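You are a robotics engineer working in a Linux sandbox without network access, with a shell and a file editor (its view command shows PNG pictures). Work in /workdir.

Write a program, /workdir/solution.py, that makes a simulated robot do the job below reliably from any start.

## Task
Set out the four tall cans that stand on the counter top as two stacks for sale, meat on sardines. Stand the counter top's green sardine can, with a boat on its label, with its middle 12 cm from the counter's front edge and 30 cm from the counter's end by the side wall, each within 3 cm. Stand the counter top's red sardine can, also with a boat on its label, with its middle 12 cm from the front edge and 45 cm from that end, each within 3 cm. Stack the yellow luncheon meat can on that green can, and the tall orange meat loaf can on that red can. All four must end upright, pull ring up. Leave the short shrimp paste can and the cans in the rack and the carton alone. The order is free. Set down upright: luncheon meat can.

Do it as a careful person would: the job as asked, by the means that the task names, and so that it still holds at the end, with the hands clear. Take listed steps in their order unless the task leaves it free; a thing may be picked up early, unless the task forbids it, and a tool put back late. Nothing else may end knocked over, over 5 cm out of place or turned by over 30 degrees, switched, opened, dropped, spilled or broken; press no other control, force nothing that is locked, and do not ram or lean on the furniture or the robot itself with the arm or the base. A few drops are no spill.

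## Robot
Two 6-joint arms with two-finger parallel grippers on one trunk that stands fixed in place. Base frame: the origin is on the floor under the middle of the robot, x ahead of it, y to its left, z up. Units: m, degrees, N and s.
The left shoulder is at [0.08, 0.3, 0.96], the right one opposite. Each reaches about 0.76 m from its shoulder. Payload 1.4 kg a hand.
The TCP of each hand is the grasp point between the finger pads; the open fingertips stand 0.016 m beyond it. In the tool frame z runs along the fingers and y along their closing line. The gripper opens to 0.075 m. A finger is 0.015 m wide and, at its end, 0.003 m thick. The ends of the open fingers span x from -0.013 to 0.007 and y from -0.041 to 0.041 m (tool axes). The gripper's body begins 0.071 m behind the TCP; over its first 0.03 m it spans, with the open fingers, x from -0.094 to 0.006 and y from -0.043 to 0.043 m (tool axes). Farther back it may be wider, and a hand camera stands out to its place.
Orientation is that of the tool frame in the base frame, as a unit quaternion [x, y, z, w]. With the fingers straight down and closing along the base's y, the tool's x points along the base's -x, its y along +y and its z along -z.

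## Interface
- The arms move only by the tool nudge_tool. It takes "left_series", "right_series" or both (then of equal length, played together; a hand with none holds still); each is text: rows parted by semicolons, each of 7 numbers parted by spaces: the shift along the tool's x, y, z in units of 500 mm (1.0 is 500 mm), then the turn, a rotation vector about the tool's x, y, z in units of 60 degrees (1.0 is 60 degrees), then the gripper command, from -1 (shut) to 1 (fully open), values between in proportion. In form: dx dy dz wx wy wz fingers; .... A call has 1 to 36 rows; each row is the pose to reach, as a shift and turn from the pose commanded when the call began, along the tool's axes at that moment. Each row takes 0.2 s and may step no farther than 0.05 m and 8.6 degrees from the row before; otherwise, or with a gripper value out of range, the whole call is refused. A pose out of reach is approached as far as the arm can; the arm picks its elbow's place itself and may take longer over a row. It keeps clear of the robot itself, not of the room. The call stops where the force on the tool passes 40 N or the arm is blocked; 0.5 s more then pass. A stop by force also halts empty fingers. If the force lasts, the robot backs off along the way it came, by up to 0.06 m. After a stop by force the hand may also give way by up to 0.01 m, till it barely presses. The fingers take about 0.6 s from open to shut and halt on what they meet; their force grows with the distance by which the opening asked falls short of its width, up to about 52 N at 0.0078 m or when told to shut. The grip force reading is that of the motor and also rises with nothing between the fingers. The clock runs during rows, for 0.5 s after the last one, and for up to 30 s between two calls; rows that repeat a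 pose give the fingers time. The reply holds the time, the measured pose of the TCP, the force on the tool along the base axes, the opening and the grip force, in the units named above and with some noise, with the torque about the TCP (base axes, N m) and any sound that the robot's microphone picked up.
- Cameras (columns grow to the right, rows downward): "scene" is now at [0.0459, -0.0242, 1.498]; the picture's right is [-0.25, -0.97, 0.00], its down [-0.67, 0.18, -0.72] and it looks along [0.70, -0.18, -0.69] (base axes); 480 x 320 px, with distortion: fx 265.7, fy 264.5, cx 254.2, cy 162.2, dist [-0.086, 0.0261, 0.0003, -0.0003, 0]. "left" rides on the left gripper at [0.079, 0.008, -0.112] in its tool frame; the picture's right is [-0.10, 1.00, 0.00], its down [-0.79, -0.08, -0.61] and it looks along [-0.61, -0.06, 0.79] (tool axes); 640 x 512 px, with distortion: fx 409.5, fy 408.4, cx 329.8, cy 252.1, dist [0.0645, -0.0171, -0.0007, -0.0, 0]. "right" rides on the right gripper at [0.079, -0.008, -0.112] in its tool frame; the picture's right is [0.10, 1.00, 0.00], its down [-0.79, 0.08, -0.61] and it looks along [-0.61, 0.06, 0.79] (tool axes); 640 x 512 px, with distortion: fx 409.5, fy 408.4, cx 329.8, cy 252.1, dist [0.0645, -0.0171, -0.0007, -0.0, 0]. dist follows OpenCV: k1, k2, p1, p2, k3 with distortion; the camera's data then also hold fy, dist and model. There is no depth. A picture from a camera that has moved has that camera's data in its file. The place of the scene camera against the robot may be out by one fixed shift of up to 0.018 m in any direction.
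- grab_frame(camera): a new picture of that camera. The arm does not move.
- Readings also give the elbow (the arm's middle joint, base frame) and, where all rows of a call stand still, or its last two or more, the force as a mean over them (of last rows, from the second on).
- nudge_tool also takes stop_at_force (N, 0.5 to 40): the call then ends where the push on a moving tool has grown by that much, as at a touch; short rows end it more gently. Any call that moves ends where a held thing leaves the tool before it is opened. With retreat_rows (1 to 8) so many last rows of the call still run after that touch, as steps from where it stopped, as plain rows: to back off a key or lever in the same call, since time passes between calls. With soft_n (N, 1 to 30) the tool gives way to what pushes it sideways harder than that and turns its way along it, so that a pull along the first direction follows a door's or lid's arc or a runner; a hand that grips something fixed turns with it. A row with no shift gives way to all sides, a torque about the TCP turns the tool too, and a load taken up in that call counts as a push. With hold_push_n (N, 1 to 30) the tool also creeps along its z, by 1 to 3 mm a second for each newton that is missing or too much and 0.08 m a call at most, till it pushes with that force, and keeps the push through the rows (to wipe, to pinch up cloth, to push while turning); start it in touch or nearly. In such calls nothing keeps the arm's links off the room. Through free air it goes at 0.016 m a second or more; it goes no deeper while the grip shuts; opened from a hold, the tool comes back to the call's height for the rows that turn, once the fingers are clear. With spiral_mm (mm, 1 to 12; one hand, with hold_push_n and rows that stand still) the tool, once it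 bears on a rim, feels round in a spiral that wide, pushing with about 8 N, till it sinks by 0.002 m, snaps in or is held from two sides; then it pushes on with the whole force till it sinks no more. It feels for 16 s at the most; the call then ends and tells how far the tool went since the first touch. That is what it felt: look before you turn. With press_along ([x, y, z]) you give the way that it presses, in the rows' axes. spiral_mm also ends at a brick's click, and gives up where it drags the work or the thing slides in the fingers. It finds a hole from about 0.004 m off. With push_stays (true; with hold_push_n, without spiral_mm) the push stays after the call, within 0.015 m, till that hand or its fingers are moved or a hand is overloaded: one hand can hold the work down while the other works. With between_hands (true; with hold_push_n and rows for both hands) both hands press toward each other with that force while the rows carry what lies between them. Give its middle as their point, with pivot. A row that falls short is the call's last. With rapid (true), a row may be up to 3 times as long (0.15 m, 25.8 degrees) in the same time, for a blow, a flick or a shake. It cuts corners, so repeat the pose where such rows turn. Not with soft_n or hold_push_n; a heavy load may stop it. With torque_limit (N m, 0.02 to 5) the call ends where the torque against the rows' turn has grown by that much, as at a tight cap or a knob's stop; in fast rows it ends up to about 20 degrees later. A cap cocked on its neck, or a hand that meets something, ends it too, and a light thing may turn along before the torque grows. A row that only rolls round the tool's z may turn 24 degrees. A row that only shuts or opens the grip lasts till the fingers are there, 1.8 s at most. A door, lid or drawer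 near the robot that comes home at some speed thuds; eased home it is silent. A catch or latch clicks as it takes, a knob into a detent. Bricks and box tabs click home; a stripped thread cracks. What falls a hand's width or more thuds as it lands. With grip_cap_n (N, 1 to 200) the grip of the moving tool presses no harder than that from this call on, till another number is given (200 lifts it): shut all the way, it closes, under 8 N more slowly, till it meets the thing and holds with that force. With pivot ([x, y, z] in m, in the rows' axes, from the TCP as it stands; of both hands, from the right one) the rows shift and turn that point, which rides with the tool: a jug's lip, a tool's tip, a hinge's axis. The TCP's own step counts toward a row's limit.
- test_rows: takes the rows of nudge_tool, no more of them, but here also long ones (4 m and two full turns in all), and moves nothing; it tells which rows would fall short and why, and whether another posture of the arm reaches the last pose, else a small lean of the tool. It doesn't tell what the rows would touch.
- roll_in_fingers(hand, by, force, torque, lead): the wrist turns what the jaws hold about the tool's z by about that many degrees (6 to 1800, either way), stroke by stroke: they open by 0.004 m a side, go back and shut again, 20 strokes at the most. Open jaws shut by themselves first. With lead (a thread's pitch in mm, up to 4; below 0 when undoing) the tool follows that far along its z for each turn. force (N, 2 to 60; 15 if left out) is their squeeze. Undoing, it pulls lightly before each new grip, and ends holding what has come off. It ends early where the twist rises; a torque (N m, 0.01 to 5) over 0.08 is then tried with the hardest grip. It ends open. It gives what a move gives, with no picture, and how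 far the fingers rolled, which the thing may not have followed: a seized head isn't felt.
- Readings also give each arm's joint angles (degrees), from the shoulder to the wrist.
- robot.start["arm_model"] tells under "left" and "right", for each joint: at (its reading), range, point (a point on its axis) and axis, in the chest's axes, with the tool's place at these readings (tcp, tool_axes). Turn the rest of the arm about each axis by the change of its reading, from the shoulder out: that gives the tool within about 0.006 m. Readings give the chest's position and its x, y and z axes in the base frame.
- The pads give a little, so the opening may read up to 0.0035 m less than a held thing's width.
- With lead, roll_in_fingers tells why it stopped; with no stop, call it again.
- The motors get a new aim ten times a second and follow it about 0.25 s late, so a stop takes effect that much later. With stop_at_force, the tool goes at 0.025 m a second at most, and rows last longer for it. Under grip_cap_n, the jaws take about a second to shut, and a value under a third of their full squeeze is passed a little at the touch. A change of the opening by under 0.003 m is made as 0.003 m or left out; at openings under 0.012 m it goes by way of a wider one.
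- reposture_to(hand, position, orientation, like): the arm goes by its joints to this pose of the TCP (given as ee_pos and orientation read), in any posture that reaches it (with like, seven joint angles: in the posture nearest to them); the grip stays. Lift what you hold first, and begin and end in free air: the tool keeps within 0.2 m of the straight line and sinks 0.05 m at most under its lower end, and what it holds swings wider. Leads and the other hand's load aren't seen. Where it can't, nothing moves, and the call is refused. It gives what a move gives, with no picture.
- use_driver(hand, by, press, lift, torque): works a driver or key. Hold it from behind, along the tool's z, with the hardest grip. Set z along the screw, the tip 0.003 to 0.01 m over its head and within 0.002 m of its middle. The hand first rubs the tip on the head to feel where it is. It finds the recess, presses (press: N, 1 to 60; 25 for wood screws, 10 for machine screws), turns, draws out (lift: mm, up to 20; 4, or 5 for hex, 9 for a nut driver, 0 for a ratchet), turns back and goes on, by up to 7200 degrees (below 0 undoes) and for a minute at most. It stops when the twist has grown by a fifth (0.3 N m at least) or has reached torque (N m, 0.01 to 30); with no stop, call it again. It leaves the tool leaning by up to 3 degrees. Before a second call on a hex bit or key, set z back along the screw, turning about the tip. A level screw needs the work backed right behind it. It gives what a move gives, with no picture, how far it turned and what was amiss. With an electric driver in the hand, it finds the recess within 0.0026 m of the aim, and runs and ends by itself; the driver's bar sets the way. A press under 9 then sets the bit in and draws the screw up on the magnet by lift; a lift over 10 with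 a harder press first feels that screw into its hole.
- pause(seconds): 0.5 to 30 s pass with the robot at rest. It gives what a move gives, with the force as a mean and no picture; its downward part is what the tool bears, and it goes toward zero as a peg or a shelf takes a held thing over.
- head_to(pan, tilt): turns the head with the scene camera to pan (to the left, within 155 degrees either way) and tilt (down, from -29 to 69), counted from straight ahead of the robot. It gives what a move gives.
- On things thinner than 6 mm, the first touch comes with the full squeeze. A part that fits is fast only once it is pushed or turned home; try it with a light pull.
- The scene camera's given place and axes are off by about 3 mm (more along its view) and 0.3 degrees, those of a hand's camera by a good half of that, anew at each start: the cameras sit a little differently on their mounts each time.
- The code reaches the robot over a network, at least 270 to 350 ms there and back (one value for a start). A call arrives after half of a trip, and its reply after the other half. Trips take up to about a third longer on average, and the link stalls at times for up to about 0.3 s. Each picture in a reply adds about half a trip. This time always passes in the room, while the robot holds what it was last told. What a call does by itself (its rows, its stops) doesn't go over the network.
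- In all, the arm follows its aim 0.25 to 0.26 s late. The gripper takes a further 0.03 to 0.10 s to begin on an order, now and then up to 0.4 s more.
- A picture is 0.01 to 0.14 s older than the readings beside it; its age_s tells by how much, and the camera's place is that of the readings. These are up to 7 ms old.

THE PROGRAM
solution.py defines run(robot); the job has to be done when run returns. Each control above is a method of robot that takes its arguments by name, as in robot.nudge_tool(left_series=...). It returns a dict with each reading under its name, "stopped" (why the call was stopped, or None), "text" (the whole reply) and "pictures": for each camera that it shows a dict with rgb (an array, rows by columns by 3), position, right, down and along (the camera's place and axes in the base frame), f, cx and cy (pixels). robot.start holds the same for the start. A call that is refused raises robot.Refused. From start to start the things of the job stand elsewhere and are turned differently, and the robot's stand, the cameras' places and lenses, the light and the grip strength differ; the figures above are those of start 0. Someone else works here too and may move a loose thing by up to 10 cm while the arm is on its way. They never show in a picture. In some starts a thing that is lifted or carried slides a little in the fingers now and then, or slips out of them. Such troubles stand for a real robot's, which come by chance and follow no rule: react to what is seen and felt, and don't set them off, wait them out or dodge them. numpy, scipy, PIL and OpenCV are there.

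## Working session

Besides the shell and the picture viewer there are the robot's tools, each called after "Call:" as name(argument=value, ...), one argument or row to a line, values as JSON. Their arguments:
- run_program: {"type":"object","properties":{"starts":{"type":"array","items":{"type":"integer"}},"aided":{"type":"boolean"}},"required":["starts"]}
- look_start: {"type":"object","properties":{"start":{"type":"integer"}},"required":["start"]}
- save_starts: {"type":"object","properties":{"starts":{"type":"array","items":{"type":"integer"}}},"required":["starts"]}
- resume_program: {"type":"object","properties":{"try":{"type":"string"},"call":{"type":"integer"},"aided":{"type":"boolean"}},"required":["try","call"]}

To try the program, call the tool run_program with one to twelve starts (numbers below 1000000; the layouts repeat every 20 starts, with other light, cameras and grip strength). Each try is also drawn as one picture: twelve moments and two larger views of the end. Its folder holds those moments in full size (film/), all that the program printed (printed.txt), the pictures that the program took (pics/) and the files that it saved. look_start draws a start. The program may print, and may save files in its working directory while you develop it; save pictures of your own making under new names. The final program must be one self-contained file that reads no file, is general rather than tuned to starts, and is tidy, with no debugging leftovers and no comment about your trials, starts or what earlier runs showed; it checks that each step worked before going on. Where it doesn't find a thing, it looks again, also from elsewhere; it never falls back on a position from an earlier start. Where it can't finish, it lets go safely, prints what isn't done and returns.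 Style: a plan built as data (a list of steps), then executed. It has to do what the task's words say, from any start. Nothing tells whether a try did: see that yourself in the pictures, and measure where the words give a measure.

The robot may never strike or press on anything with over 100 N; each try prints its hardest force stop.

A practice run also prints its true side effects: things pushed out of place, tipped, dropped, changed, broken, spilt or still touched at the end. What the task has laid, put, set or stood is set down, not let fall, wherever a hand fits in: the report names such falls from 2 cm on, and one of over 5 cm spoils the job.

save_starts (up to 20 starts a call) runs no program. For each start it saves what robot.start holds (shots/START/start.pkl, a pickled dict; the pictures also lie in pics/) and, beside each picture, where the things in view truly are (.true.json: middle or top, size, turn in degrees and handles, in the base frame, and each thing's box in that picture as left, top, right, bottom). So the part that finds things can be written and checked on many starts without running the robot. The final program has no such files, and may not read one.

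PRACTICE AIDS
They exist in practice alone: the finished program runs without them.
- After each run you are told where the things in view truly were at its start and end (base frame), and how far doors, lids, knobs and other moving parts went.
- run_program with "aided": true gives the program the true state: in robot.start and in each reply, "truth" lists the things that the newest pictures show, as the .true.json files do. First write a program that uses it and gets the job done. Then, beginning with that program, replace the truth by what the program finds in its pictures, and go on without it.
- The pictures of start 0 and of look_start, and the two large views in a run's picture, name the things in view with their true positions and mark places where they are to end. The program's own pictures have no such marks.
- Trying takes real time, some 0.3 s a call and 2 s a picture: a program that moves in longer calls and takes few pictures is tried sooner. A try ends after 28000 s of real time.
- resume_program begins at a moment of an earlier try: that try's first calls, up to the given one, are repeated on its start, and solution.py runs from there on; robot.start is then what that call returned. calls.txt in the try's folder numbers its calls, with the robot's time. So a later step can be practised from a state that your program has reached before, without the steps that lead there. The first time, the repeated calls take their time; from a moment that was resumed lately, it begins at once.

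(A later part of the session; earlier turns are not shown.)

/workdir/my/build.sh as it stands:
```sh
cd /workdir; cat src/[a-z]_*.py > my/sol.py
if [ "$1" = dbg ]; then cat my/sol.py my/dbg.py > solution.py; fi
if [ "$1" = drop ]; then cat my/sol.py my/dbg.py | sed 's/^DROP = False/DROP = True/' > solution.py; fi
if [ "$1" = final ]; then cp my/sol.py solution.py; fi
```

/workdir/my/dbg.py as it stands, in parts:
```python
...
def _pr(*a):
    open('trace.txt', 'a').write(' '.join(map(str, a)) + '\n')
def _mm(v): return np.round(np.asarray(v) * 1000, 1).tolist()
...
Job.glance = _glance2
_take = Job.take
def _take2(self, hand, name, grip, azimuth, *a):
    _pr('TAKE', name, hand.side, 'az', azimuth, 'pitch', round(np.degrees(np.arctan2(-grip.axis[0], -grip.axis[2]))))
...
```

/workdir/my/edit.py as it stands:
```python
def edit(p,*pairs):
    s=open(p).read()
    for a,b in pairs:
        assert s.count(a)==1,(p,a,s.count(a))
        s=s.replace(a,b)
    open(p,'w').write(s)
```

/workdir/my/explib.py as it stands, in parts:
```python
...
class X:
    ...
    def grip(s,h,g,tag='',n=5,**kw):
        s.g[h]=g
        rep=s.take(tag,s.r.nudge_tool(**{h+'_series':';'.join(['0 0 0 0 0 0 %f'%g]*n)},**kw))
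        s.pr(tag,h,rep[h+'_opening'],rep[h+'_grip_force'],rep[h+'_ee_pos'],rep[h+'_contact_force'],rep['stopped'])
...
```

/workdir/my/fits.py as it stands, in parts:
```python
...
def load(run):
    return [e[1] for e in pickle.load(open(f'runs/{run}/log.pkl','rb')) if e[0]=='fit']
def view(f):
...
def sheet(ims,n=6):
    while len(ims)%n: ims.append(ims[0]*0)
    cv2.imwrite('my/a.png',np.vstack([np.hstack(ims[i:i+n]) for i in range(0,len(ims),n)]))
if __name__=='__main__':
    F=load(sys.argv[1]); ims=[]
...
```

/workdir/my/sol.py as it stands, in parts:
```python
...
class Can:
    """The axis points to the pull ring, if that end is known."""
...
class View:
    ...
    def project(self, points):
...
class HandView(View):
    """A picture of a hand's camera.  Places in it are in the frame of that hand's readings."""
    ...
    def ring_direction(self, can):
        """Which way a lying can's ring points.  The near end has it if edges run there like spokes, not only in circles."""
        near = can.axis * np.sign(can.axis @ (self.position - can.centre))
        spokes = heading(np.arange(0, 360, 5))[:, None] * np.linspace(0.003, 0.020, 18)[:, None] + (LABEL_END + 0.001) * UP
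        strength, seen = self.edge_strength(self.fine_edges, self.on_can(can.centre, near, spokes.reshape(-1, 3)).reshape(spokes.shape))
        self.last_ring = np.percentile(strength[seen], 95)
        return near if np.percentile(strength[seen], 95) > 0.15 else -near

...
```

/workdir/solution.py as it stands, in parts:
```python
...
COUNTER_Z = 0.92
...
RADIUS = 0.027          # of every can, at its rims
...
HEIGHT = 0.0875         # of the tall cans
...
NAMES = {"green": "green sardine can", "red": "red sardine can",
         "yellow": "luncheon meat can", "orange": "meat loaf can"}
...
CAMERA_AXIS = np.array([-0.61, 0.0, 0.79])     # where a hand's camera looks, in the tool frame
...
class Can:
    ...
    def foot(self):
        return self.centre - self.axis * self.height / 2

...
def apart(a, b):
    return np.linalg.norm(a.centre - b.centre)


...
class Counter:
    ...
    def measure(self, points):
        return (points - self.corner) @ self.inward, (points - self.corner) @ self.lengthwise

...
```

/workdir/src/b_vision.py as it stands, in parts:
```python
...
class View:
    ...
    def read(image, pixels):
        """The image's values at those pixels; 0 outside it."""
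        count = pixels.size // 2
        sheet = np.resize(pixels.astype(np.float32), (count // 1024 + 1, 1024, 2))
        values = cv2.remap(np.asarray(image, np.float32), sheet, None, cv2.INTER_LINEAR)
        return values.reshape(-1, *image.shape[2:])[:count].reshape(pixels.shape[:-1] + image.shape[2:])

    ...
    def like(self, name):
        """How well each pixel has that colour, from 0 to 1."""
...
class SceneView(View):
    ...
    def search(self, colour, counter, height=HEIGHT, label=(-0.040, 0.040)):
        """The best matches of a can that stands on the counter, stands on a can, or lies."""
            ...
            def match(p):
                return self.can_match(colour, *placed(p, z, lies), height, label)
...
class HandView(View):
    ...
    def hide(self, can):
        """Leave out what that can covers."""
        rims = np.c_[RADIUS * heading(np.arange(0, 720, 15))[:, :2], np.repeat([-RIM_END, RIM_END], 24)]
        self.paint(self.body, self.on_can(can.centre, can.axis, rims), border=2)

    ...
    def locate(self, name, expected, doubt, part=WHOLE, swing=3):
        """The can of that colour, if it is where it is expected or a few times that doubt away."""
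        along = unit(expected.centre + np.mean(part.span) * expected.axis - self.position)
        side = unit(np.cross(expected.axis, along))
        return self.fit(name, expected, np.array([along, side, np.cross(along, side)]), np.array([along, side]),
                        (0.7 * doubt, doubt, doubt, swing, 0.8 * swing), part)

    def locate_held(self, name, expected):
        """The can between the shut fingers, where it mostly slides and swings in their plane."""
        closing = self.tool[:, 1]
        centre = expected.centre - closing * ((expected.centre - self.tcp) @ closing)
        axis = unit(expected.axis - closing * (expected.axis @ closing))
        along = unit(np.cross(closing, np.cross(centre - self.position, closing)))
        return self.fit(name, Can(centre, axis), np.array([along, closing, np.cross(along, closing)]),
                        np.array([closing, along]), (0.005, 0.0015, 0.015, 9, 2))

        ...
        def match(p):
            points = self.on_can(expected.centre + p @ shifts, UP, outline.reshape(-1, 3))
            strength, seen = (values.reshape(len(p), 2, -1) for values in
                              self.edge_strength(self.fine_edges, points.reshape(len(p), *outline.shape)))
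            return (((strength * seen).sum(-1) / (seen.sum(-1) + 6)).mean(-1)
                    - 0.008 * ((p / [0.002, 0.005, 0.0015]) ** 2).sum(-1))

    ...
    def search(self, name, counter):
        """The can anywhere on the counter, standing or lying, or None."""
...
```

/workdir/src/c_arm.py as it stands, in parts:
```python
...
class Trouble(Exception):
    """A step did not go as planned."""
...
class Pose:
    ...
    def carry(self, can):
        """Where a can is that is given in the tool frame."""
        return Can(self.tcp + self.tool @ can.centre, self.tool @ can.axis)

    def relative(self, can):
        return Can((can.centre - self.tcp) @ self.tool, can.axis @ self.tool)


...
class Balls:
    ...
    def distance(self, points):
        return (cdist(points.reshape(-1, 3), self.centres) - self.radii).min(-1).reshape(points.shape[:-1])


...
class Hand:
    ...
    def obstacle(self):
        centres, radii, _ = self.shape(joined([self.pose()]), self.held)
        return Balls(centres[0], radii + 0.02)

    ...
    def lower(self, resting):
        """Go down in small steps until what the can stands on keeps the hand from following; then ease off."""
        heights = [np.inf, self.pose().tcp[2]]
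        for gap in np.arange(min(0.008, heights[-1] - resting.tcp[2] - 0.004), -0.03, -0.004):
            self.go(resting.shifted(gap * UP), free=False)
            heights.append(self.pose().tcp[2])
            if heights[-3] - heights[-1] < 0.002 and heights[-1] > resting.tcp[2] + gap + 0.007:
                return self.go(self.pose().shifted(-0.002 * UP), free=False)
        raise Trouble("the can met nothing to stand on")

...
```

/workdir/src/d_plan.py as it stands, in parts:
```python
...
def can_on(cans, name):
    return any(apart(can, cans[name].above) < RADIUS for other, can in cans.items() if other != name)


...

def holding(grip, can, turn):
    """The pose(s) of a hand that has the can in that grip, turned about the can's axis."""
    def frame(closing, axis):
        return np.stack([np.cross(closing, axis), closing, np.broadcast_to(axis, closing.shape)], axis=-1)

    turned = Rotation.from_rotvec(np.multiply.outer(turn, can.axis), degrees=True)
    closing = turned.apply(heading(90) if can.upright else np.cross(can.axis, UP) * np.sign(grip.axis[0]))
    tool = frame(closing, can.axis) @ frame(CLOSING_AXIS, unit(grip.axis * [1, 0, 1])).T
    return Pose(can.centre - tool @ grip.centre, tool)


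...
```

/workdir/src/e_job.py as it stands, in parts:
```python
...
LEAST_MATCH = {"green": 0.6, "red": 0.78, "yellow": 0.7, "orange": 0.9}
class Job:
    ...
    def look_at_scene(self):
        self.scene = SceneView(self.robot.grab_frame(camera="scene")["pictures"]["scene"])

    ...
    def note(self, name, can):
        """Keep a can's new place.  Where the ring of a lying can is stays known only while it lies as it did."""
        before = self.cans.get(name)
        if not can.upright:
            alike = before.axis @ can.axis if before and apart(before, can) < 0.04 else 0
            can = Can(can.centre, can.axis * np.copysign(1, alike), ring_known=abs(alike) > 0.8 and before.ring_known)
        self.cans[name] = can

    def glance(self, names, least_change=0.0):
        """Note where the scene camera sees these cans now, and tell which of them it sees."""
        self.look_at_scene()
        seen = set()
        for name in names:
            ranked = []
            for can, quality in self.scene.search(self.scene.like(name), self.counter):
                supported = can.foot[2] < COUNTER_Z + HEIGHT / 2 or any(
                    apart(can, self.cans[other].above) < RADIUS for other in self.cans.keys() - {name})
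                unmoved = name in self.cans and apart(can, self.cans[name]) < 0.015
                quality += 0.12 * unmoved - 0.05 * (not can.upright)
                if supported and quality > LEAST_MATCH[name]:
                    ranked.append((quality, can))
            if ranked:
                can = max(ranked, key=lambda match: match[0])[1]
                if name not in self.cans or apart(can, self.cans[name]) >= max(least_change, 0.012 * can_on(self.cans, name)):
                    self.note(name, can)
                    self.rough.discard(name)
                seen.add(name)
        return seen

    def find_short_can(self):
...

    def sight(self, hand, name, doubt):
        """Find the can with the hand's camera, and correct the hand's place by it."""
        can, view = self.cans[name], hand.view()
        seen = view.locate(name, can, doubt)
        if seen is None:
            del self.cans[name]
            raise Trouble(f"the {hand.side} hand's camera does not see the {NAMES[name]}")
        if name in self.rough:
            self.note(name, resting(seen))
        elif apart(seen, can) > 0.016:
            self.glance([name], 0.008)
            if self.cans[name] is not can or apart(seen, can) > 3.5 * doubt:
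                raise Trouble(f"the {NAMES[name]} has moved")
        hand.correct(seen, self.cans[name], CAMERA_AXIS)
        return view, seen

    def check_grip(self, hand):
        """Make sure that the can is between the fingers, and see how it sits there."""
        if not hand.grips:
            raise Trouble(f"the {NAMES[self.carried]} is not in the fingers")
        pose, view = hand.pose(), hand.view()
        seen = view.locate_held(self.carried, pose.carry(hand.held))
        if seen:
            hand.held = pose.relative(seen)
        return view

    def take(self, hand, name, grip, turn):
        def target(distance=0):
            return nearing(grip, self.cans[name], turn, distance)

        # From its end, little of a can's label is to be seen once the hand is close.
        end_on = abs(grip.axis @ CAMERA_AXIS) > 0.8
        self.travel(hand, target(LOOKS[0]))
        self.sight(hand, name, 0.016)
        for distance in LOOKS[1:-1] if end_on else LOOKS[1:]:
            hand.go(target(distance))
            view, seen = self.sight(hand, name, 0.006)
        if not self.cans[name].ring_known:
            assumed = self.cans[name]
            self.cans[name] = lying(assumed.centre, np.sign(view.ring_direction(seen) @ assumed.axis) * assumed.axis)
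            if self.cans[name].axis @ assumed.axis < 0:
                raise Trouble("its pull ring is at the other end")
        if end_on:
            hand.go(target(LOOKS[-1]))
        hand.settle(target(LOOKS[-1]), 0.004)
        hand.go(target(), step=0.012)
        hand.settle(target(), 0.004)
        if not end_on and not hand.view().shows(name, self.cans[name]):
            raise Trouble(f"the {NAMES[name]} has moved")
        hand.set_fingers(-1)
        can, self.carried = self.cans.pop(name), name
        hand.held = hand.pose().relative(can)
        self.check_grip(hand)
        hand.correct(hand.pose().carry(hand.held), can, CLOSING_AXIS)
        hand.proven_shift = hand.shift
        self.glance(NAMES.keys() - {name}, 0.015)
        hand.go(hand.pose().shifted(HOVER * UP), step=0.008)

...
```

```bash
cd /workdir; for r in runs/009_* runs/010_* runs/008_*; do echo "== $r"; grep -E "TRUE moved|^TAKE|TROUBLE|GLANCE 0.015 .*\{'[a-z]+': " $r/trace.txt | cut -c1-150 | head -24; done | head -230
```

```text
== runs/009_start1
TAKE green right az 30.0 pitch 55
TAKE red left az -30.0 pitch 55
TAKE yellow right az 67.5 pitch 55
GLANCE 0.015 unseen set() {'green': ([227.1, 45.4], 947)}
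TROUBLE stack the luncheon meat can on the green sardine can the green sardine can has moved
TAKE yellow right az 67.5 pitch 55
GLANCE 0.015 unseen set() {'green': ([236.3, 61.4], 947)}
TROUBLE stack the luncheon meat can on the green sardine can the green sardine can has moved
TAKE yellow right az 52.5 pitch 55
TAKE yellow right az 30.0 pitch 55
TAKE yellow right az 30.0 pitch 55
TAKE yellow right az 30.0 pitch 55
GLANCE 0.015 unseen set() {'green': ([116.5, 20.1], 947)}
== runs/009_start11
TAKE green right az 30.0 pitch 55
TAKE red left az -30.0 pitch 55
TAKE yellow right az 75.0 pitch 62
TAKE orange left az -67.5 pitch 55
== runs/009_start12
TAKE green right az 30.0 pitch 55
TAKE red left az -30.0 pitch 55
TAKE yellow right az 60.0 pitch 55
TAKE orange left az -37.5 pitch 47
TROUBLE stack the meat loaf can on the red sardine can the left hand stopped: stopped in row 5 (left hand): the held thing left the tool; the commande
TAKE orange left az -30.0 pitch 47
== runs/009_start14
TAKE green right az 30.0 pitch 55
20s    TRUE moved green [529.0, -162.0, 964.0] -> [476.0, -122.0, 964.0] 0
TROUBLE stand the green sardine can 12 cm from the front edge and 30 cm from the end the right hand's camera does not see the green sardine can
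TAKE green right az 30.0 pitch 55
TAKE red left az -30.0 pitch 55
TAKE yellow right az 67.5 pitch 55
TAKE yellow right az 30.0 pitch 55
TAKE yellow right az 30.0 pitch 55
TAKE yellow right az 30.0 pitch 55
TAKE yellow right az 30.0 pitch 55
== runs/009_start16
TAKE green right az 30.0 pitch 55
TAKE red left az -30.0 pitch 55
TAKE red left az -30.0 pitch 55
TAKE yellow right az 60.0 pitch 55
TAKE orange left az -67.5 pitch 68
TROUBLE stack the meat loaf can on the red sardine can the meat loaf can is not in the fingers
TROUBLE look everywhere the left hand has no clear way
TAKE yellow right az 30.0 pitch 55
TROUBLE look everywhere the left hand has no clear way
TAKE yellow right az 30.0 pitch 55
TROUBLE look everywhere the left hand has no clear way
TAKE yellow right az 30.0 pitch 55
TROUBLE look everywhere the left hand has no clear way
== runs/009_start18
TAKE green right az 30.0 pitch 55
TAKE red left az -30.0 pitch 55
TAKE yellow right az 45.0 pitch 47
TAKE orange left az -60.0 pitch 55
== runs/010_start13
TAKE green right az 30.0 pitch 55
TAKE red left az -30.0 pitch 55
TAKE yellow right az 75.0 pitch 62
TAKE orange left az -75.0 pitch 55
== runs/010_start17
TAKE red left az -30.0 pitch 55
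TAKE red left az -30.0 pitch 55
TAKE green right az 30.0 pitch 55
TAKE orange left az -67.5 pitch 55
TAKE yellow right az 75.0 pitch 55
== runs/010_start19
TAKE red left az -30.0 pitch 55
TAKE green right az 45.0 pitch 55
TAKE yellow right az 60.0 pitch 55
TAKE orange left az -60.0 pitch 55
TROUBLE move the meat loaf can the meat loaf can is not seen over the red sardine can
TAKE orange left az -30.0 pitch 55
== runs/010_start20
TAKE orange right az 45.0 pitch 62
TAKE red left az -30.0 pitch 55
TAKE orange left az -30.0 pitch 55
TROUBLE move the meat loaf can the right hand has no place to watch from
TAKE orange right az 30.0 pitch 55
TAKE green right az 30.0 pitch 55
TAKE yellow right az 52.5 pitch 55
TROUBLE move the luncheon meat can the right hand stopped: stopped in row 9 (right hand): the held thing left the tool; the commanded pose is now the 
TAKE yellow right az 67.5 pitch 68
== runs/010_start21
TAKE orange right az 30.0 pitch 55
TAKE red left az -30.0 pitch 55
TAKE orange left az -30.0 pitch 55
TROUBLE move the meat loaf can the right hand has no place to watch from
TAKE orange left az -45.0 pitch 55
208s    TRUE moved orange [470.0, -25.0, 964.0] -> [446.0, -115.0, 964.0] 0
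TROUBLE move the meat loaf can the left hand's camera does not see the meat loaf can
TAKE orange right az 30.0 pitch 55
TAKE green right az 30.0 pitch 55
TAKE yellow right az 67.5 pitch 55
== runs/010_start25
TAKE orange right az 22.5 pitch 55
TAKE green right az 15.0 pitch 47
TAKE red left az -30.0 pitch 55
TAKE yellow left az -75.0 pitch 62
TROUBLE move the luncheon meat can the luncheon meat can could not be lined up with the green sardine can
TAKE orange right az 60.0 pitch 47
391s    TRUE moved orange [466.0, -235.0, 964.0] -> [480.0, -320.0, 964.0] 0
TROUBLE move the meat loaf can the right hand's camera does not see the meat loaf can
TAKE yellow right az 30.0 pitch 55
TAKE orange right az 30.0 pitch 55
== runs/010_start34
TAKE orange right az 30.0 pitch 55
TAKE red left az -30.0 pitch 55
79s    TRUE moved red [551.0, 162.0, 964.0] -> [583.0, 100.0, 964.0] 0
TROUBLE move the red sardine can the left hand's camera does not see the red sardine can
TAKE red left az -45.0 pitch 55
TAKE orange left az -30.0 pitch 55
TROUBLE move the meat loaf can the right hand has no place to watch from
TAKE orange right az 30.0 pitch 55
TROUBLE move the meat loaf can the right hand stopped: stopped in row 6 (right hand): the held thing left the tool; the commanded pose is now the meas
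TAKE green right az 30.0 pitch 55
== runs/010_start36
TAKE orange right az 30.0 pitch 55
28s    TRUE moved orange [614.0, 21.0, 964.0] -> [664.0, -7.0, 964.0] 0
28s    TRUE moved orange [664.0, -7.0, 964.0] -> [669.0, -10.0, 964.0] 0
TROUBLE move the meat loaf can the right hand's camera does not see the meat loaf can
TAKE green right az 30.0 pitch 55
TAKE red left az -30.0 pitch 55
TAKE yellow right az 67.5 pitch 62
TAKE yellow right az 30.0 pitch 55
TAKE orange right az 15.0 pitch 62
TROUBLE move the meat loaf can the right hand stopped: stopped in row 11 (right hand): the held thing left the tool; the commanded pose is now the mea
TAKE orange right az 75.0 pitch 68
TROUBLE move the meat loaf can the right hand stopped: stopped in row 5 (right hand): the held thing left the tool; the commanded pose is now the meas
TAKE yellow right az 30.0 pitch 55
TAKE green right az 30.0 pitch 55
TAKE orange right az 52.5 pitch 55
== runs/008_start0
TAKE green right az 30.0 pitch 55
TAKE red left az -52.5 pitch 55
TAKE yellow right az 37.5 pitch 55
TAKE orange left az -67.5 pitch 55
== runs/008_start1
TAKE green right az 30.0 pitch 55
TAKE red left az -30.0 pitch 55
TAKE yellow right az 75.0 pitch 55
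TAKE orange left az -45.0 pitch 45
TROUBLE stack the meat loaf can on the red sardine can there is no room where the can is to go
TAKE orange left az -45.0 pitch 45
TROUBLE stack the meat loaf can on the red sardine can there is no room where the can is to go
256s    TRUE moved red [458.0, 138.0, 964.0] -> [448.0, 148.0, 968.0] 12
TROUBLE park the left hand the left hand fell short of its aim
259s    TRUE moved red [448.0, 148.0, 968.0] -> [458.0, 138.0, 964.0] 0
TAKE orange left az -52.5 pitch 45
TROUBLE stack the meat loaf can on the red sardine can there is no room where the can is to go
TAKE orange left az -45.0 pitch 45
TROUBLE stack the meat loaf can on the red sardine can there is no room where the can is to go
TAKE orange left az -52.5 pitch 45
TROUBLE stack the meat loaf can on the red sardine can the left hand stopped: stopped in row 6 (left hand): the held thing left the tool; the commande
== runs/008_start4
TAKE green right az 30.0 pitch 55
TAKE red left az -30.0 pitch 55
TAKE yellow right az 75.0 pitch 55
TAKE orange left az -60.0 pitch 55
292s    TRUE moved red [462.0, 74.0, 964.0] -> [454.0, 78.0, 964.0] 0
323s    TRUE moved red [454.0, 78.0, 964.0] -> [451.0, 80.0, 964.0] 0
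TROUBLE stack the meat loaf can on the red sardine can the meat loaf can could not be lined up with the red sardine can
TAKE orange left az -30.0 pitch 55
== runs/008_start6
TAKE green right az 30.0 pitch 55
TAKE red left az -30.0 pitch 55
TAKE yellow right az 37.5 pitch 62
TAKE orange left az -45.0 pitch 55
```

```bash
cd /workdir; mkdir -p old/src4; cp src/*.py old/src4/; cat > /tmp/e1.py <<'EOF'
import sys; sys.path.insert(0,'my')
from edit import edit
edit('src/b_vision.py',
('''    def locate_held(self, name, expected):
        """The can between the shut fingers, where it mostly slides and swings in their plane."""''',
'''    def locate_held(self, name, expected, slide):
        """The can between the shut fingers, where it mostly slides (by about that much) and swings in their plane."""'''),
('(0.005, 0.0015, 0.015, 9, 2))','(0.005, 0.0015, slide, 9, 2))'),
)
edit('src/c_arm.py',
('np.arange(min(0.008, heights[-1]','np.arange(min(0.016, heights[-1]'),
)
edit('src/d_plan.py',
('''def holding(grip, can, turn):''',
'''def end_on(grip):
    """Whether the hand's camera faces an end of the can in that grip, and sees little of its label."""
    return abs(grip.axis @ CAMERA_AXIS) > 0.8


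def holding(grip, can, turn):'''))
edit('src/e_job.py',
('''    def glance(self, names, least_change=0.0):
        """Note where the scene camera sees these cans now, and tell which of them it sees."""
        self.look_at_scene()
        seen = set()
        for name in names:
            ranked = []
            for can, quality in self.scene.search(self.scene.like(name), self.counter):
                supported = can.foot[2] < COUNTER_Z + HEIGHT / 2 or any(
                    apart(can, self.cans[other].above) < RADIUS for other in self.cans.keys() - {name})
                unmoved = name in self.cans and apart(can, self.cans[name]) < 0.015
                quality += 0.12 * unmoved - 0.05 * (not can.upright)
                if supported and quality > LEAST_MATCH[name]:
                    ranked.append((quality, can))
            if ranked:
                can = max(ranked, key=lambda match: match[0])[1]
                if name not in self.cans or apart(can, self.cans[name]) >= max(least_change, 0.012 * can_on(self.cans, name)):
                    self.note(name, can)
                    self.rough.discard(name)
                seen.add(name)
        return seen
''',
'''    def spot(self, name, least_change=0.0):
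        """Whether the last scene picture shows the can; its place is noted if it has changed by that much."""
        before, ranked = self.cans.get(name), []
        for can, quality in self.scene.search(self.scene.like(name), self.counter):
            supported = can.foot[2] < COUNTER_Z + HEIGHT / 2 or any(
                apart(can, self.cans[other].above) < RADIUS for other in self.cans.keys() - {name})
            unmoved = before is not None and apart(can, before) < 0.015
            quality += 0.12 * unmoved - 0.05 * (not can.upright)
            if supported and quality > LEAST_MATCH[name]:
                ranked.append((quality, can))
        if ranked:
            can = max(ranked, key=lambda match: match[0])[1]
            if before is None or apart(can, before) >= max(least_change, 0.012 * can_on(self.cans, name)):
                self.note(name, can)
                self.rough.discard(name)
        return bool(ranked)

    def glance(self, names, least_change=0.0):
        """Which of these cans the scene camera sees now."""
        self.look_at_scene()
        return {name for name in names if self.spot(name, least_change)}

    def check_others(self):
        """See whether a can that is not in hand has moved; one that an arm partly covers is placed less well."""
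        self.look_at_scene()
        arms = [hand.obstacle() for hand in self.hands]
        for name in [name for name in NAMES if name in self.cans]:
            sight_line = np.linspace(self.cans[name].centre, self.scene.position, 50)
            self.spot(name, 0.045 if min(arm.distance(sight_line).min() for arm in arms) < 0.01 else 0.015)
'''),
('''    def sight(self, hand, name, doubt):
        """Find the can with the hand's camera, and correct the hand's place by it."""
        can, view = self.cans[name], hand.view()
        seen = view.locate(name, can, doubt)
''','''    def view_of(self, can, hand):
        """A picture of the hand's camera, less what the cans before this one cover."""
        view = hand.view()
        for other in self.cans.values():
            if np.linalg.norm(other.centre - view.position) < np.linalg.norm(can.centre - view.position) - 0.01:
                view.hide(other)
        return view

    def sight(self, hand, name, doubt):
        """Find the can with the hand's camera, and correct the hand's place by it."""
        can = self.cans[name]
        view = self.view_of(can, hand)
        seen = view.locate(name, can, doubt)
'''),
('''    def check_grip(self, hand):
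        """Make sure that the can is between the fingers, and see how it sits there."""
        if not hand.grips:
            raise Trouble(f"the {NAMES[self.carried]} is not in the fingers")
        pose, view = hand.pose(), hand.view()
        seen = view.locate_held(self.carried, pose.carry(hand.held))
        if seen:
            hand.held = pose.relative(seen)
        return view
''','''    def check_grip(self, hand, slide=0.015):
        """Make sure that the can is between the fingers, and see how it sits there."""
        if not hand.grips:
            raise Trouble(f"the {NAMES[self.carried]} is not in the fingers")
        if end_on(hand.held):
            return None
        pose = hand.pose()
        view = self.view_of(pose.carry(hand.held), hand)
        seen = view.locate_held(self.carried, pose.carry(hand.held), slide)
        if seen:
            hand.held = pose.relative(seen)
        return view
'''),
('''        # From its end, little of a can's label is to be seen once the hand is close.
        end_on = abs(grip.axis @ CAMERA_AXIS) > 0.8
''',''),
('LOOKS[1:-1] if end_on else','LOOKS[1:-1] if end_on(grip) else'),
('        if end_on:\n','        if end_on(grip):\n'),
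('if not end_on and not','if not end_on(grip) and not'),
('''        hand.held = hand.pose().relative(can)
        self.check_grip(hand)
''','''        hand.held = hand.pose().relative(can)
        self.check_grip(hand, slide=0.004)
'''),
('        self.glance(NAMES.keys() - {name}, 0.015)\n','        self.check_others()\n'),
)
edit('my/dbg.py',
('''_take = Job.take
''','''_co = Job.check_others
def _co2(self):
    before = dict(self.cans); _co(self)
    ch = {k: (_mm(self.counter.measure(c.centre)), int(1000 * c.centre[2])) for k, c in self.cans.items() if c is not before.get(k)}
    if ch: _pr('OTHERS', ch)
Job.check_others = _co2
_take = Job.take
'''))
EOF
python3 /tmp/e1.py; sh my/build.sh drop; python3 -c "import ast;ast.parse(open('solution.py').read())"
```

```text
(no output)
```

```bash
cd /workdir; cat > /tmp/e1.py <<'EOF'
import sys; sys.path.insert(0,'my')
from edit import edit
edit('src/e_job.py',
('''        if end_on(hand.held):
            return None
        pose = hand.pose()
        view = self.view_of(pose.carry(hand.held), hand)
        seen = view.locate_held(self.carried, pose.carry(hand.held), slide)
''','''        pose = hand.pose()
        view = self.view_of(pose.carry(hand.held), hand)
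        seen = not end_on(hand.held) and view.locate_held(self.carried, pose.carry(hand.held), slide)
'''))
EOF
python3 /tmp/e1.py; sh my/build.sh drop; python3 -c "import ast;ast.parse(open('solution.py').read())"
```

```text
(no output)
```

Call:
run_program(
  starts=[2,3,8,11],
  aided=true,
)

```text
start 2: the program ran to its end; ended at 548 s after 248 calls; force stops 0; side effects: none; picture: runs/014_start2/film.png
truly, at the start (base frame, m): boat-label sardine can middle [0.549, -0.187, 0.964], turned 4.0 degrees; counter top top [0.62, 0.2, 0.92], turned -90.0 degrees; boat-label sardine can middle [0.524, 0.134, 0.964], turned 114.0 degrees; luncheon meat can middle [0.58, -0.1, 0.964], turned -90.0 degrees; meat loaf can middle [0.563, 0.025, 0.964], turned 68.0 degrees; card drawer middle [0.498, 0.482, 0.848], slid to 0.0 (shut 0.0, open 0.28); sardine carton front flap middle [0.643, 0.45, 0.983], turned to 248.0 degrees (shut 0.0, open 252.0)
truly, at the end (base frame, m): boat-label sardine can middle [0.461, -0.117, 0.964], turned 5.0 degrees; counter top top [0.62, 0.2, 0.92], turned -90.0 degrees; boat-label sardine can middle [0.463, 0.023, 0.964], turned 115.0 degrees; luncheon meat can middle [0.461, -0.117, 1.051], turned -135.0 degrees; meat loaf can middle [0.464, 0.024, 1.051], turned 91.0 degrees; card drawer middle [0.498, 0.482, 0.848], slid to 0.0 (shut 0.0, open 0.28); sardine carton front flap middle [0.643, 0.45, 0.983], turned to 248.0 degrees (shut 0.0, open 252.0); cloth drawer middle [0.498, -0.091, 0.848], slid to 0.0 (shut 0.0, open 0.28); price card middle [0.68, -0.3, 0.92], turned -82.0 degrees
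truly, parts that move: card drawer slides from 0 (shut) to 280 (open) mm: 0 at the start, 0 to 0 on the way, 0 at the end; sardine carton front flap turns from 0 (shut) to 252 (open) degrees: 248 at the start, 248 to 248 on the way, 248 at the end; cloth drawer slides from 0 (shut) to 280 (open) mm: 0 at the start, 0 to 0 on the way, 0 at the end; sardine carton right flap turns from 0 (shut) to 194 (open) degrees: 186 at the start, 186 to 186 on the way, 186 at the end
172s DROP orange
Could not move the meat loaf can: the meat loaf can is not in the fingers.
220s DROP orange
Could not move the meat loaf can: the meat loaf can is not in the fingers.
269s DROP orange
Could not move the meat loaf can: the meat loaf can is not in the fingers.
316s DROP orange
Could not move the meat loaf can: the meat loaf can is not in the fingers.
Both stacks stand.
END t 547 green [3.0, 1.0] red [5.0, -9.0] y-g [0.0, 0.0, 87.0] o-r [1.0, 1.0, 87.0] [0, 0, 0, 0]

start 3: the program ran to its end; ended at 591 s after 240 calls; force stops 0; side effects: loaf box tipped; loaf box was dropped, not set down; picture: runs/014_start3/film.png
truly, at the start (base frame, m): boat-label sardine can middle [0.537, -0.115, 0.964], turned 22.0 degrees; boat-label sardine can middle [0.534, 0.229, 0.964], turned -143.0 degrees; luncheon meat can middle [0.574, 0.001, 0.964], turned -26.0 degrees; meat loaf can middle [0.587, 0.106, 0.964], turned -63.0 degrees; card drawer middle [0.498, 0.582, 0.848], slid to 0.0 (shut 0.0, open 0.28); price card middle [0.68, -0.2, 0.92], turned -82.0 degrees; sardine carton front flap middle [0.643, 0.55, 0.983], turned to 248.0 degrees (shut 0.0, open 252.0); cloth drawer middle [0.498, 0.009, 0.848], slid to 0.0 (shut 0.0, open 0.28)
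truly, at the end (base frame, m): boat-label sardine can middle [0.464, -0.011, 0.964], turned 22.0 degrees; counter top top [0.62, 0.3, 0.92], turned -90.0 degrees; boat-label sardine can middle [0.461, 0.122, 0.964], turned -128.0 degrees; luncheon meat can middle [0.574, 0.001, 0.964], turned -26.0 degrees; meat loaf can middle [0.511, 0.055, 0.947], turned -41.0 degrees; card drawer middle [0.498, 0.582, 0.848], slid to 0.0 (shut 0.0, open 0.28); sardine carton front flap middle [0.643, 0.55, 0.983], turned to 248.0 degrees (shut 0.0, open 252.0)
truly, parts that move: card drawer slides from 0 (shut) to 280 (open) mm: 0 at the start, 0 to 0 on the way, 0 at the end; sardine carton front flap turns from 0 (shut) to 252 (open) degrees: 248 at the start, 248 to 248 on the way, 248 at the end; cloth drawer slides from 0 (shut) to 280 (open) mm: 0 at the start, 0 to 0 on the way, 0 at the end; sardine carton right flap turns from 0 (shut) to 194 (open) degrees: 186 at the start, 186 to 186 on the way, 186 at the end
170s DROP orange
Could not move the meat loaf can: the meat loaf can is not in the fingers.
Could not move the meat loaf can: the left hand's camera does not see the meat loaf can.
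Could not move the meat loaf can: the left hand's camera does not see the meat loaf can.
Could not move the meat loaf can: the left hand's camera does not see the meat loaf can.
Could not move the meat loaf can: the left hand's camera does not see the meat loaf can.
Could not move the meat loaf can: the left hand's camera does not see the meat loaf can.
Could not move the meat loaf can: the right hand's camera does not see the meat loaf can.
Could not move the meat loaf can: the right hand's camera does not see the meat loaf can.
Could not move the meat loaf can: the right hand's camera does not see the meat loaf can.
Could not move the meat loaf can: the right hand's camera does not see the meat loaf can.
Could not move the meat loaf can: the left hand's camera does not see the meat loaf can.
Could not move the meat loaf can: the left hand's camera does not see the meat loaf can.
Could not move the meat loaf can: the left hand's camera does not see the meat loaf can.
Could not move the meat loaf can: the right hand's camera does not see the meat loaf can.
Not done: stack the luncheon meat can on the green sardine can.
Not done: stack the meat loaf can on the red sardine can.
END t 591 green [6.0, 7.0] red [3.0, -10.0] y-g [110.0, 12.0, 0.0] o-r [50.0, -67.0, -17.0] [0, 0, 0, 90]

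start 8: the program ran to its end; ended at 690 s after 265 calls; force stops 1, the hardest at 40 N; side effects: teal top c7 tipped; loaf box tipped; loaf box was dropped, not set down; picture: runs/014_start8/film.png
truly, at the start (base frame, m): boat-label sardine can middle [0.551, -0.139, 0.964], turned 2.0 degrees; counter top top [0.62, 0.25, 0.92], turned -90.0 degrees; boat-label sardine can middle [0.544, 0.185, 0.964], turned 136.0 degrees; luncheon meat can middle [0.577, -0.058, 0.964], turned -108.0 degrees; meat loaf can middle [0.581, 0.078, 0.964], turned 39.0 degrees; card drawer middle [0.498, 0.532, 0.848], slid to 0.0 (shut 0.0, open 0.28); sardine carton front flap middle [0.643, 0.5, 0.983], turned to 248.0 degrees (shut 0.0, open 252.0); cloth drawer middle [0.498, -0.041, 0.848], slid to 0.0 (shut 0.0, open 0.28)
truly, at the end (base frame, m): boat-label sardine can middle [0.434, -0.098, 0.947], turned 79.0 degrees; counter top top [0.62, 0.25, 0.92], turned -90.0 degrees; boat-label sardine can middle [0.537, -0.24, 0.964], turned 149.0 degrees; luncheon meat can middle [0.469, -0.233, 0.964], turned -94.0 degrees; meat loaf can middle [0.538, -0.015, 0.947], turned -55.0 degrees; card drawer middle [0.498, 0.532, 0.848], slid to 0.0 (shut 0.0, open 0.28); sardine carton front flap middle [0.643, 0.5, 0.983], turned to 248.0 degrees (shut 0.0, open 252.0); price card middle [0.68, -0.25, 0.92], turned -82.0 degrees
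truly, parts that move: card drawer slides from 0 (shut) to 280 (open) mm: 0 at the start, 0 to 0 on the way, 0 at the end; sardine carton front flap turns from 0 (shut) to 252 (open) degrees: 248 at the start, 248 to 248 on the way, 248 at the end; cloth drawer slides from 0 (shut) to 280 (open) mm: 0 at the start, 0 to 0 on the way, 0 at the end; sardine carton right flap turns from 0 (shut) to 194 (open) degrees: 186 at the start, 186 to 186 on the way, 186 at the end
26s    TRUE moved red [544.0, 185.0, 964.0] -> [476.0, 149.0, 964.0] 0
26s    TRUE moved red [476.0, 149.0, 964.0] -> [455.0, 139.0, 964.0] 0
Could not move the red sardine can: the left hand's camera does not see the red sardine can.
187s DROP orange
193s    TRUE moved red [464.0, 80.0, 964.0] -> [459.0, 81.0, 964.0] 0
Could not move the meat loaf can: the meat loaf can is not in the fingers.
Could not move the meat loaf can: the right hand's camera does not see the meat loaf can.
Could not park the right hand: the right hand fell short of its aim.
Could not move the meat loaf can: the right hand's camera does not see the meat loaf can.
Could not park the right hand: the right hand fell short of its aim.
Could not move the meat loaf can: the right hand's camera does not see the meat loaf can.
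Could not park the right hand: the right hand fell short of its aim.
Could not move the meat loaf can: the right hand's camera does not see the meat loaf can.
Could not park the right hand: the right hand fell short of its aim.
466s RING 0.187 near
Could not move the meat loaf can: its pull ring is at the other end.
499s    TRUE moved green [462.0, -64.0, 964.0] -> [477.0, -67.0, 969.0] 14
499s    TRUE moved orange [524.0, -23.0, 947.0] -> [532.0, -21.0, 947.0] 90
502s    TRUE moved green [477.0, -66.0, 969.0] -> [434.0, -98.0, 947.0] 90
502s    TRUE moved orange [532.0, -21.0, 947.0] -> [538.0, -15.0, 947.0] 90
Could not move the meat loaf can: the left hand stopped: stopped in row 5 (left hand): the force on the tool passed its limit at 40 N (the readings are from after the stop); the commanded pose is now the measured one.
Could not move the meat loaf can: the meat loaf can has moved.
Could not move the green sardine can: the right hand's camera does not see the green sardine can.
Could not move the green sardine can: the right hand's camera does not see the green sardine can.
Not done: stand the green sardine can 12 cm from the front edge and 30 cm from the end.
Not done: stand the red sardine can 12 cm from the front edge and 45 cm from the end.
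Not done: stack the luncheon meat can on the green sardine can.
Not done: stack the meat loaf can on the red sardine can.
END t 690 green [-24.0, -30.0] red [79.0, -322.0] y-g [35.0, -135.0, 17.0] o-r [1.0, 225.0, -17.0] [90, 0, 0, 90]

start 11: the program ran to its end; ended at 748 s after 347 calls; force stops 0; side effects: luncheon top b4 tipped; picture: runs/014_start11/film.png
truly, at the start (base frame, m): boat-label sardine can middle [0.529, -0.16, 0.964], turned 77.0 degrees; counter top top [0.62, 0.25, 0.92], turned -90.0 degrees; boat-label sardine can middle [0.526, 0.181, 0.964], turned -74.0 degrees; luncheon meat can middle [0.565, -0.065, 0.964], turned 53.0 degrees; meat loaf can middle [0.584, 0.082, 0.964], turned -67.0 degrees; card drawer middle [0.498, 0.532, 0.848], slid to 0.0 (shut 0.0, open 0.28); sardine carton front flap middle [0.643, 0.5, 0.983], turned to 248.0 degrees (shut 0.0, open 252.0); cloth drawer middle [0.498, -0.041, 0.848], slid to 0.0 (shut 0.0, open 0.28)
truly, at the end (base frame, m): boat-label sardine can middle [0.462, -0.066, 0.964], turned 76.0 degrees; counter top top [0.62, 0.25, 0.92], turned -90.0 degrees; boat-label sardine can middle [0.468, 0.076, 0.964], turned -63.0 degrees; luncheon meat can middle [0.462, -0.067, 1.051], turned 159.0 degrees; meat loaf can middle [0.466, 0.074, 1.051], turned -34.0 degrees; card drawer middle [0.498, 0.532, 0.848], slid to 0.0 (shut 0.0, open 0.28); sardine carton front flap middle [0.643, 0.5, 0.983], turned to 248.0 degrees (shut 0.0, open 252.0); price card middle [0.68, -0.25, 0.92], turned -82.0 degrees
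truly, parts that move: card drawer slides from 0 (shut) to 280 (open) mm: 0 at the start, 0 to 0 on the way, 0 at the end; sardine carton front flap turns from 0 (shut) to 252 (open) degrees: 248 at the start, 248 to 248 on the way, 248 at the end; cloth drawer slides from 0 (shut) to 280 (open) mm: 0 at the start, 0 to 0 on the way, 0 at the end; sardine carton right flap turns from 0 (shut) to 194 (open) degrees: 186 at the start, 186 to 186 on the way, 186 at the end
168s DROP yellow
Could not move the luncheon meat can: the luncheon meat can is not in the fingers.
216s DROP yellow
Could not move the luncheon meat can: the luncheon meat can is not in the fingers.
316s RING 0.104 far
Could not move the luncheon meat can: the right hand stopped: stopped in row 5 (right hand): the held thing left the tool; the commanded pose is now the measured one.
392s    TRUE moved yellow [461.0, 171.0, 947.0] -> [451.0, 170.0, 947.0] 90
Could not move the red sardine can: the left hand has no clear way.
Both stacks stand.
END t 748 green [4.0, 2.0] red [10.0, -6.0] y-g [0.0, -1.0, 87.0] o-r [-2.0, -2.0, 87.0] [0, 0, 180, 0]
```

```bash
cd /workdir; cat > my/rings.py <<'EOF'
import sys,glob; sys.path.insert(0,'my')
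from fits import *
def rings(runs):
    for run in runs:
        for e in pickle.load(open(f'runs/{run}/log.pkl','rb')):
            if e[0]=='ring': yield run,e[1]
if __name__=='__main__':
    ims=[]
    for run,f in rings(sys.argv[1:]):
        v=HandView(f['picture'],f['tcp'],f['tool'],f['opening']); c=Can(*f['can']); v.ring_direction(c)
        near=c.axis*np.sign(c.axis@(v.position-c.centre))
        e=Can(c.centre+near*0.04,c.axis)
        p=v.project(e.centre); h=90
        im=cv2.resize(f['picture']['rgb'][:,:,::-1],None,fx=1,fy=1)
        M=np.array([[-2.5,0,225+2.5*p[0]],[0,-2.5,225+2.5*p[1]]]); im=cv2.warpAffine(im,M,(450,450),flags=cv2.INTER_CUBIC)
        cv2.putText(im,'%s %.3f'%(run,v.last_ring),(3,14),0,0.5,(255,255,255),1); ims.append(im)
    sheet(ims,3)
EOF
python3 my/rings.py 013_start34 014_start8 014_start11; grep -A12 -m3 "TAKE orange.*pitch \(135\|-45\|122\|-58\)" runs/014_start3/trace.txt | cut -c1-170 | head -50
```

```text
(no output)
```

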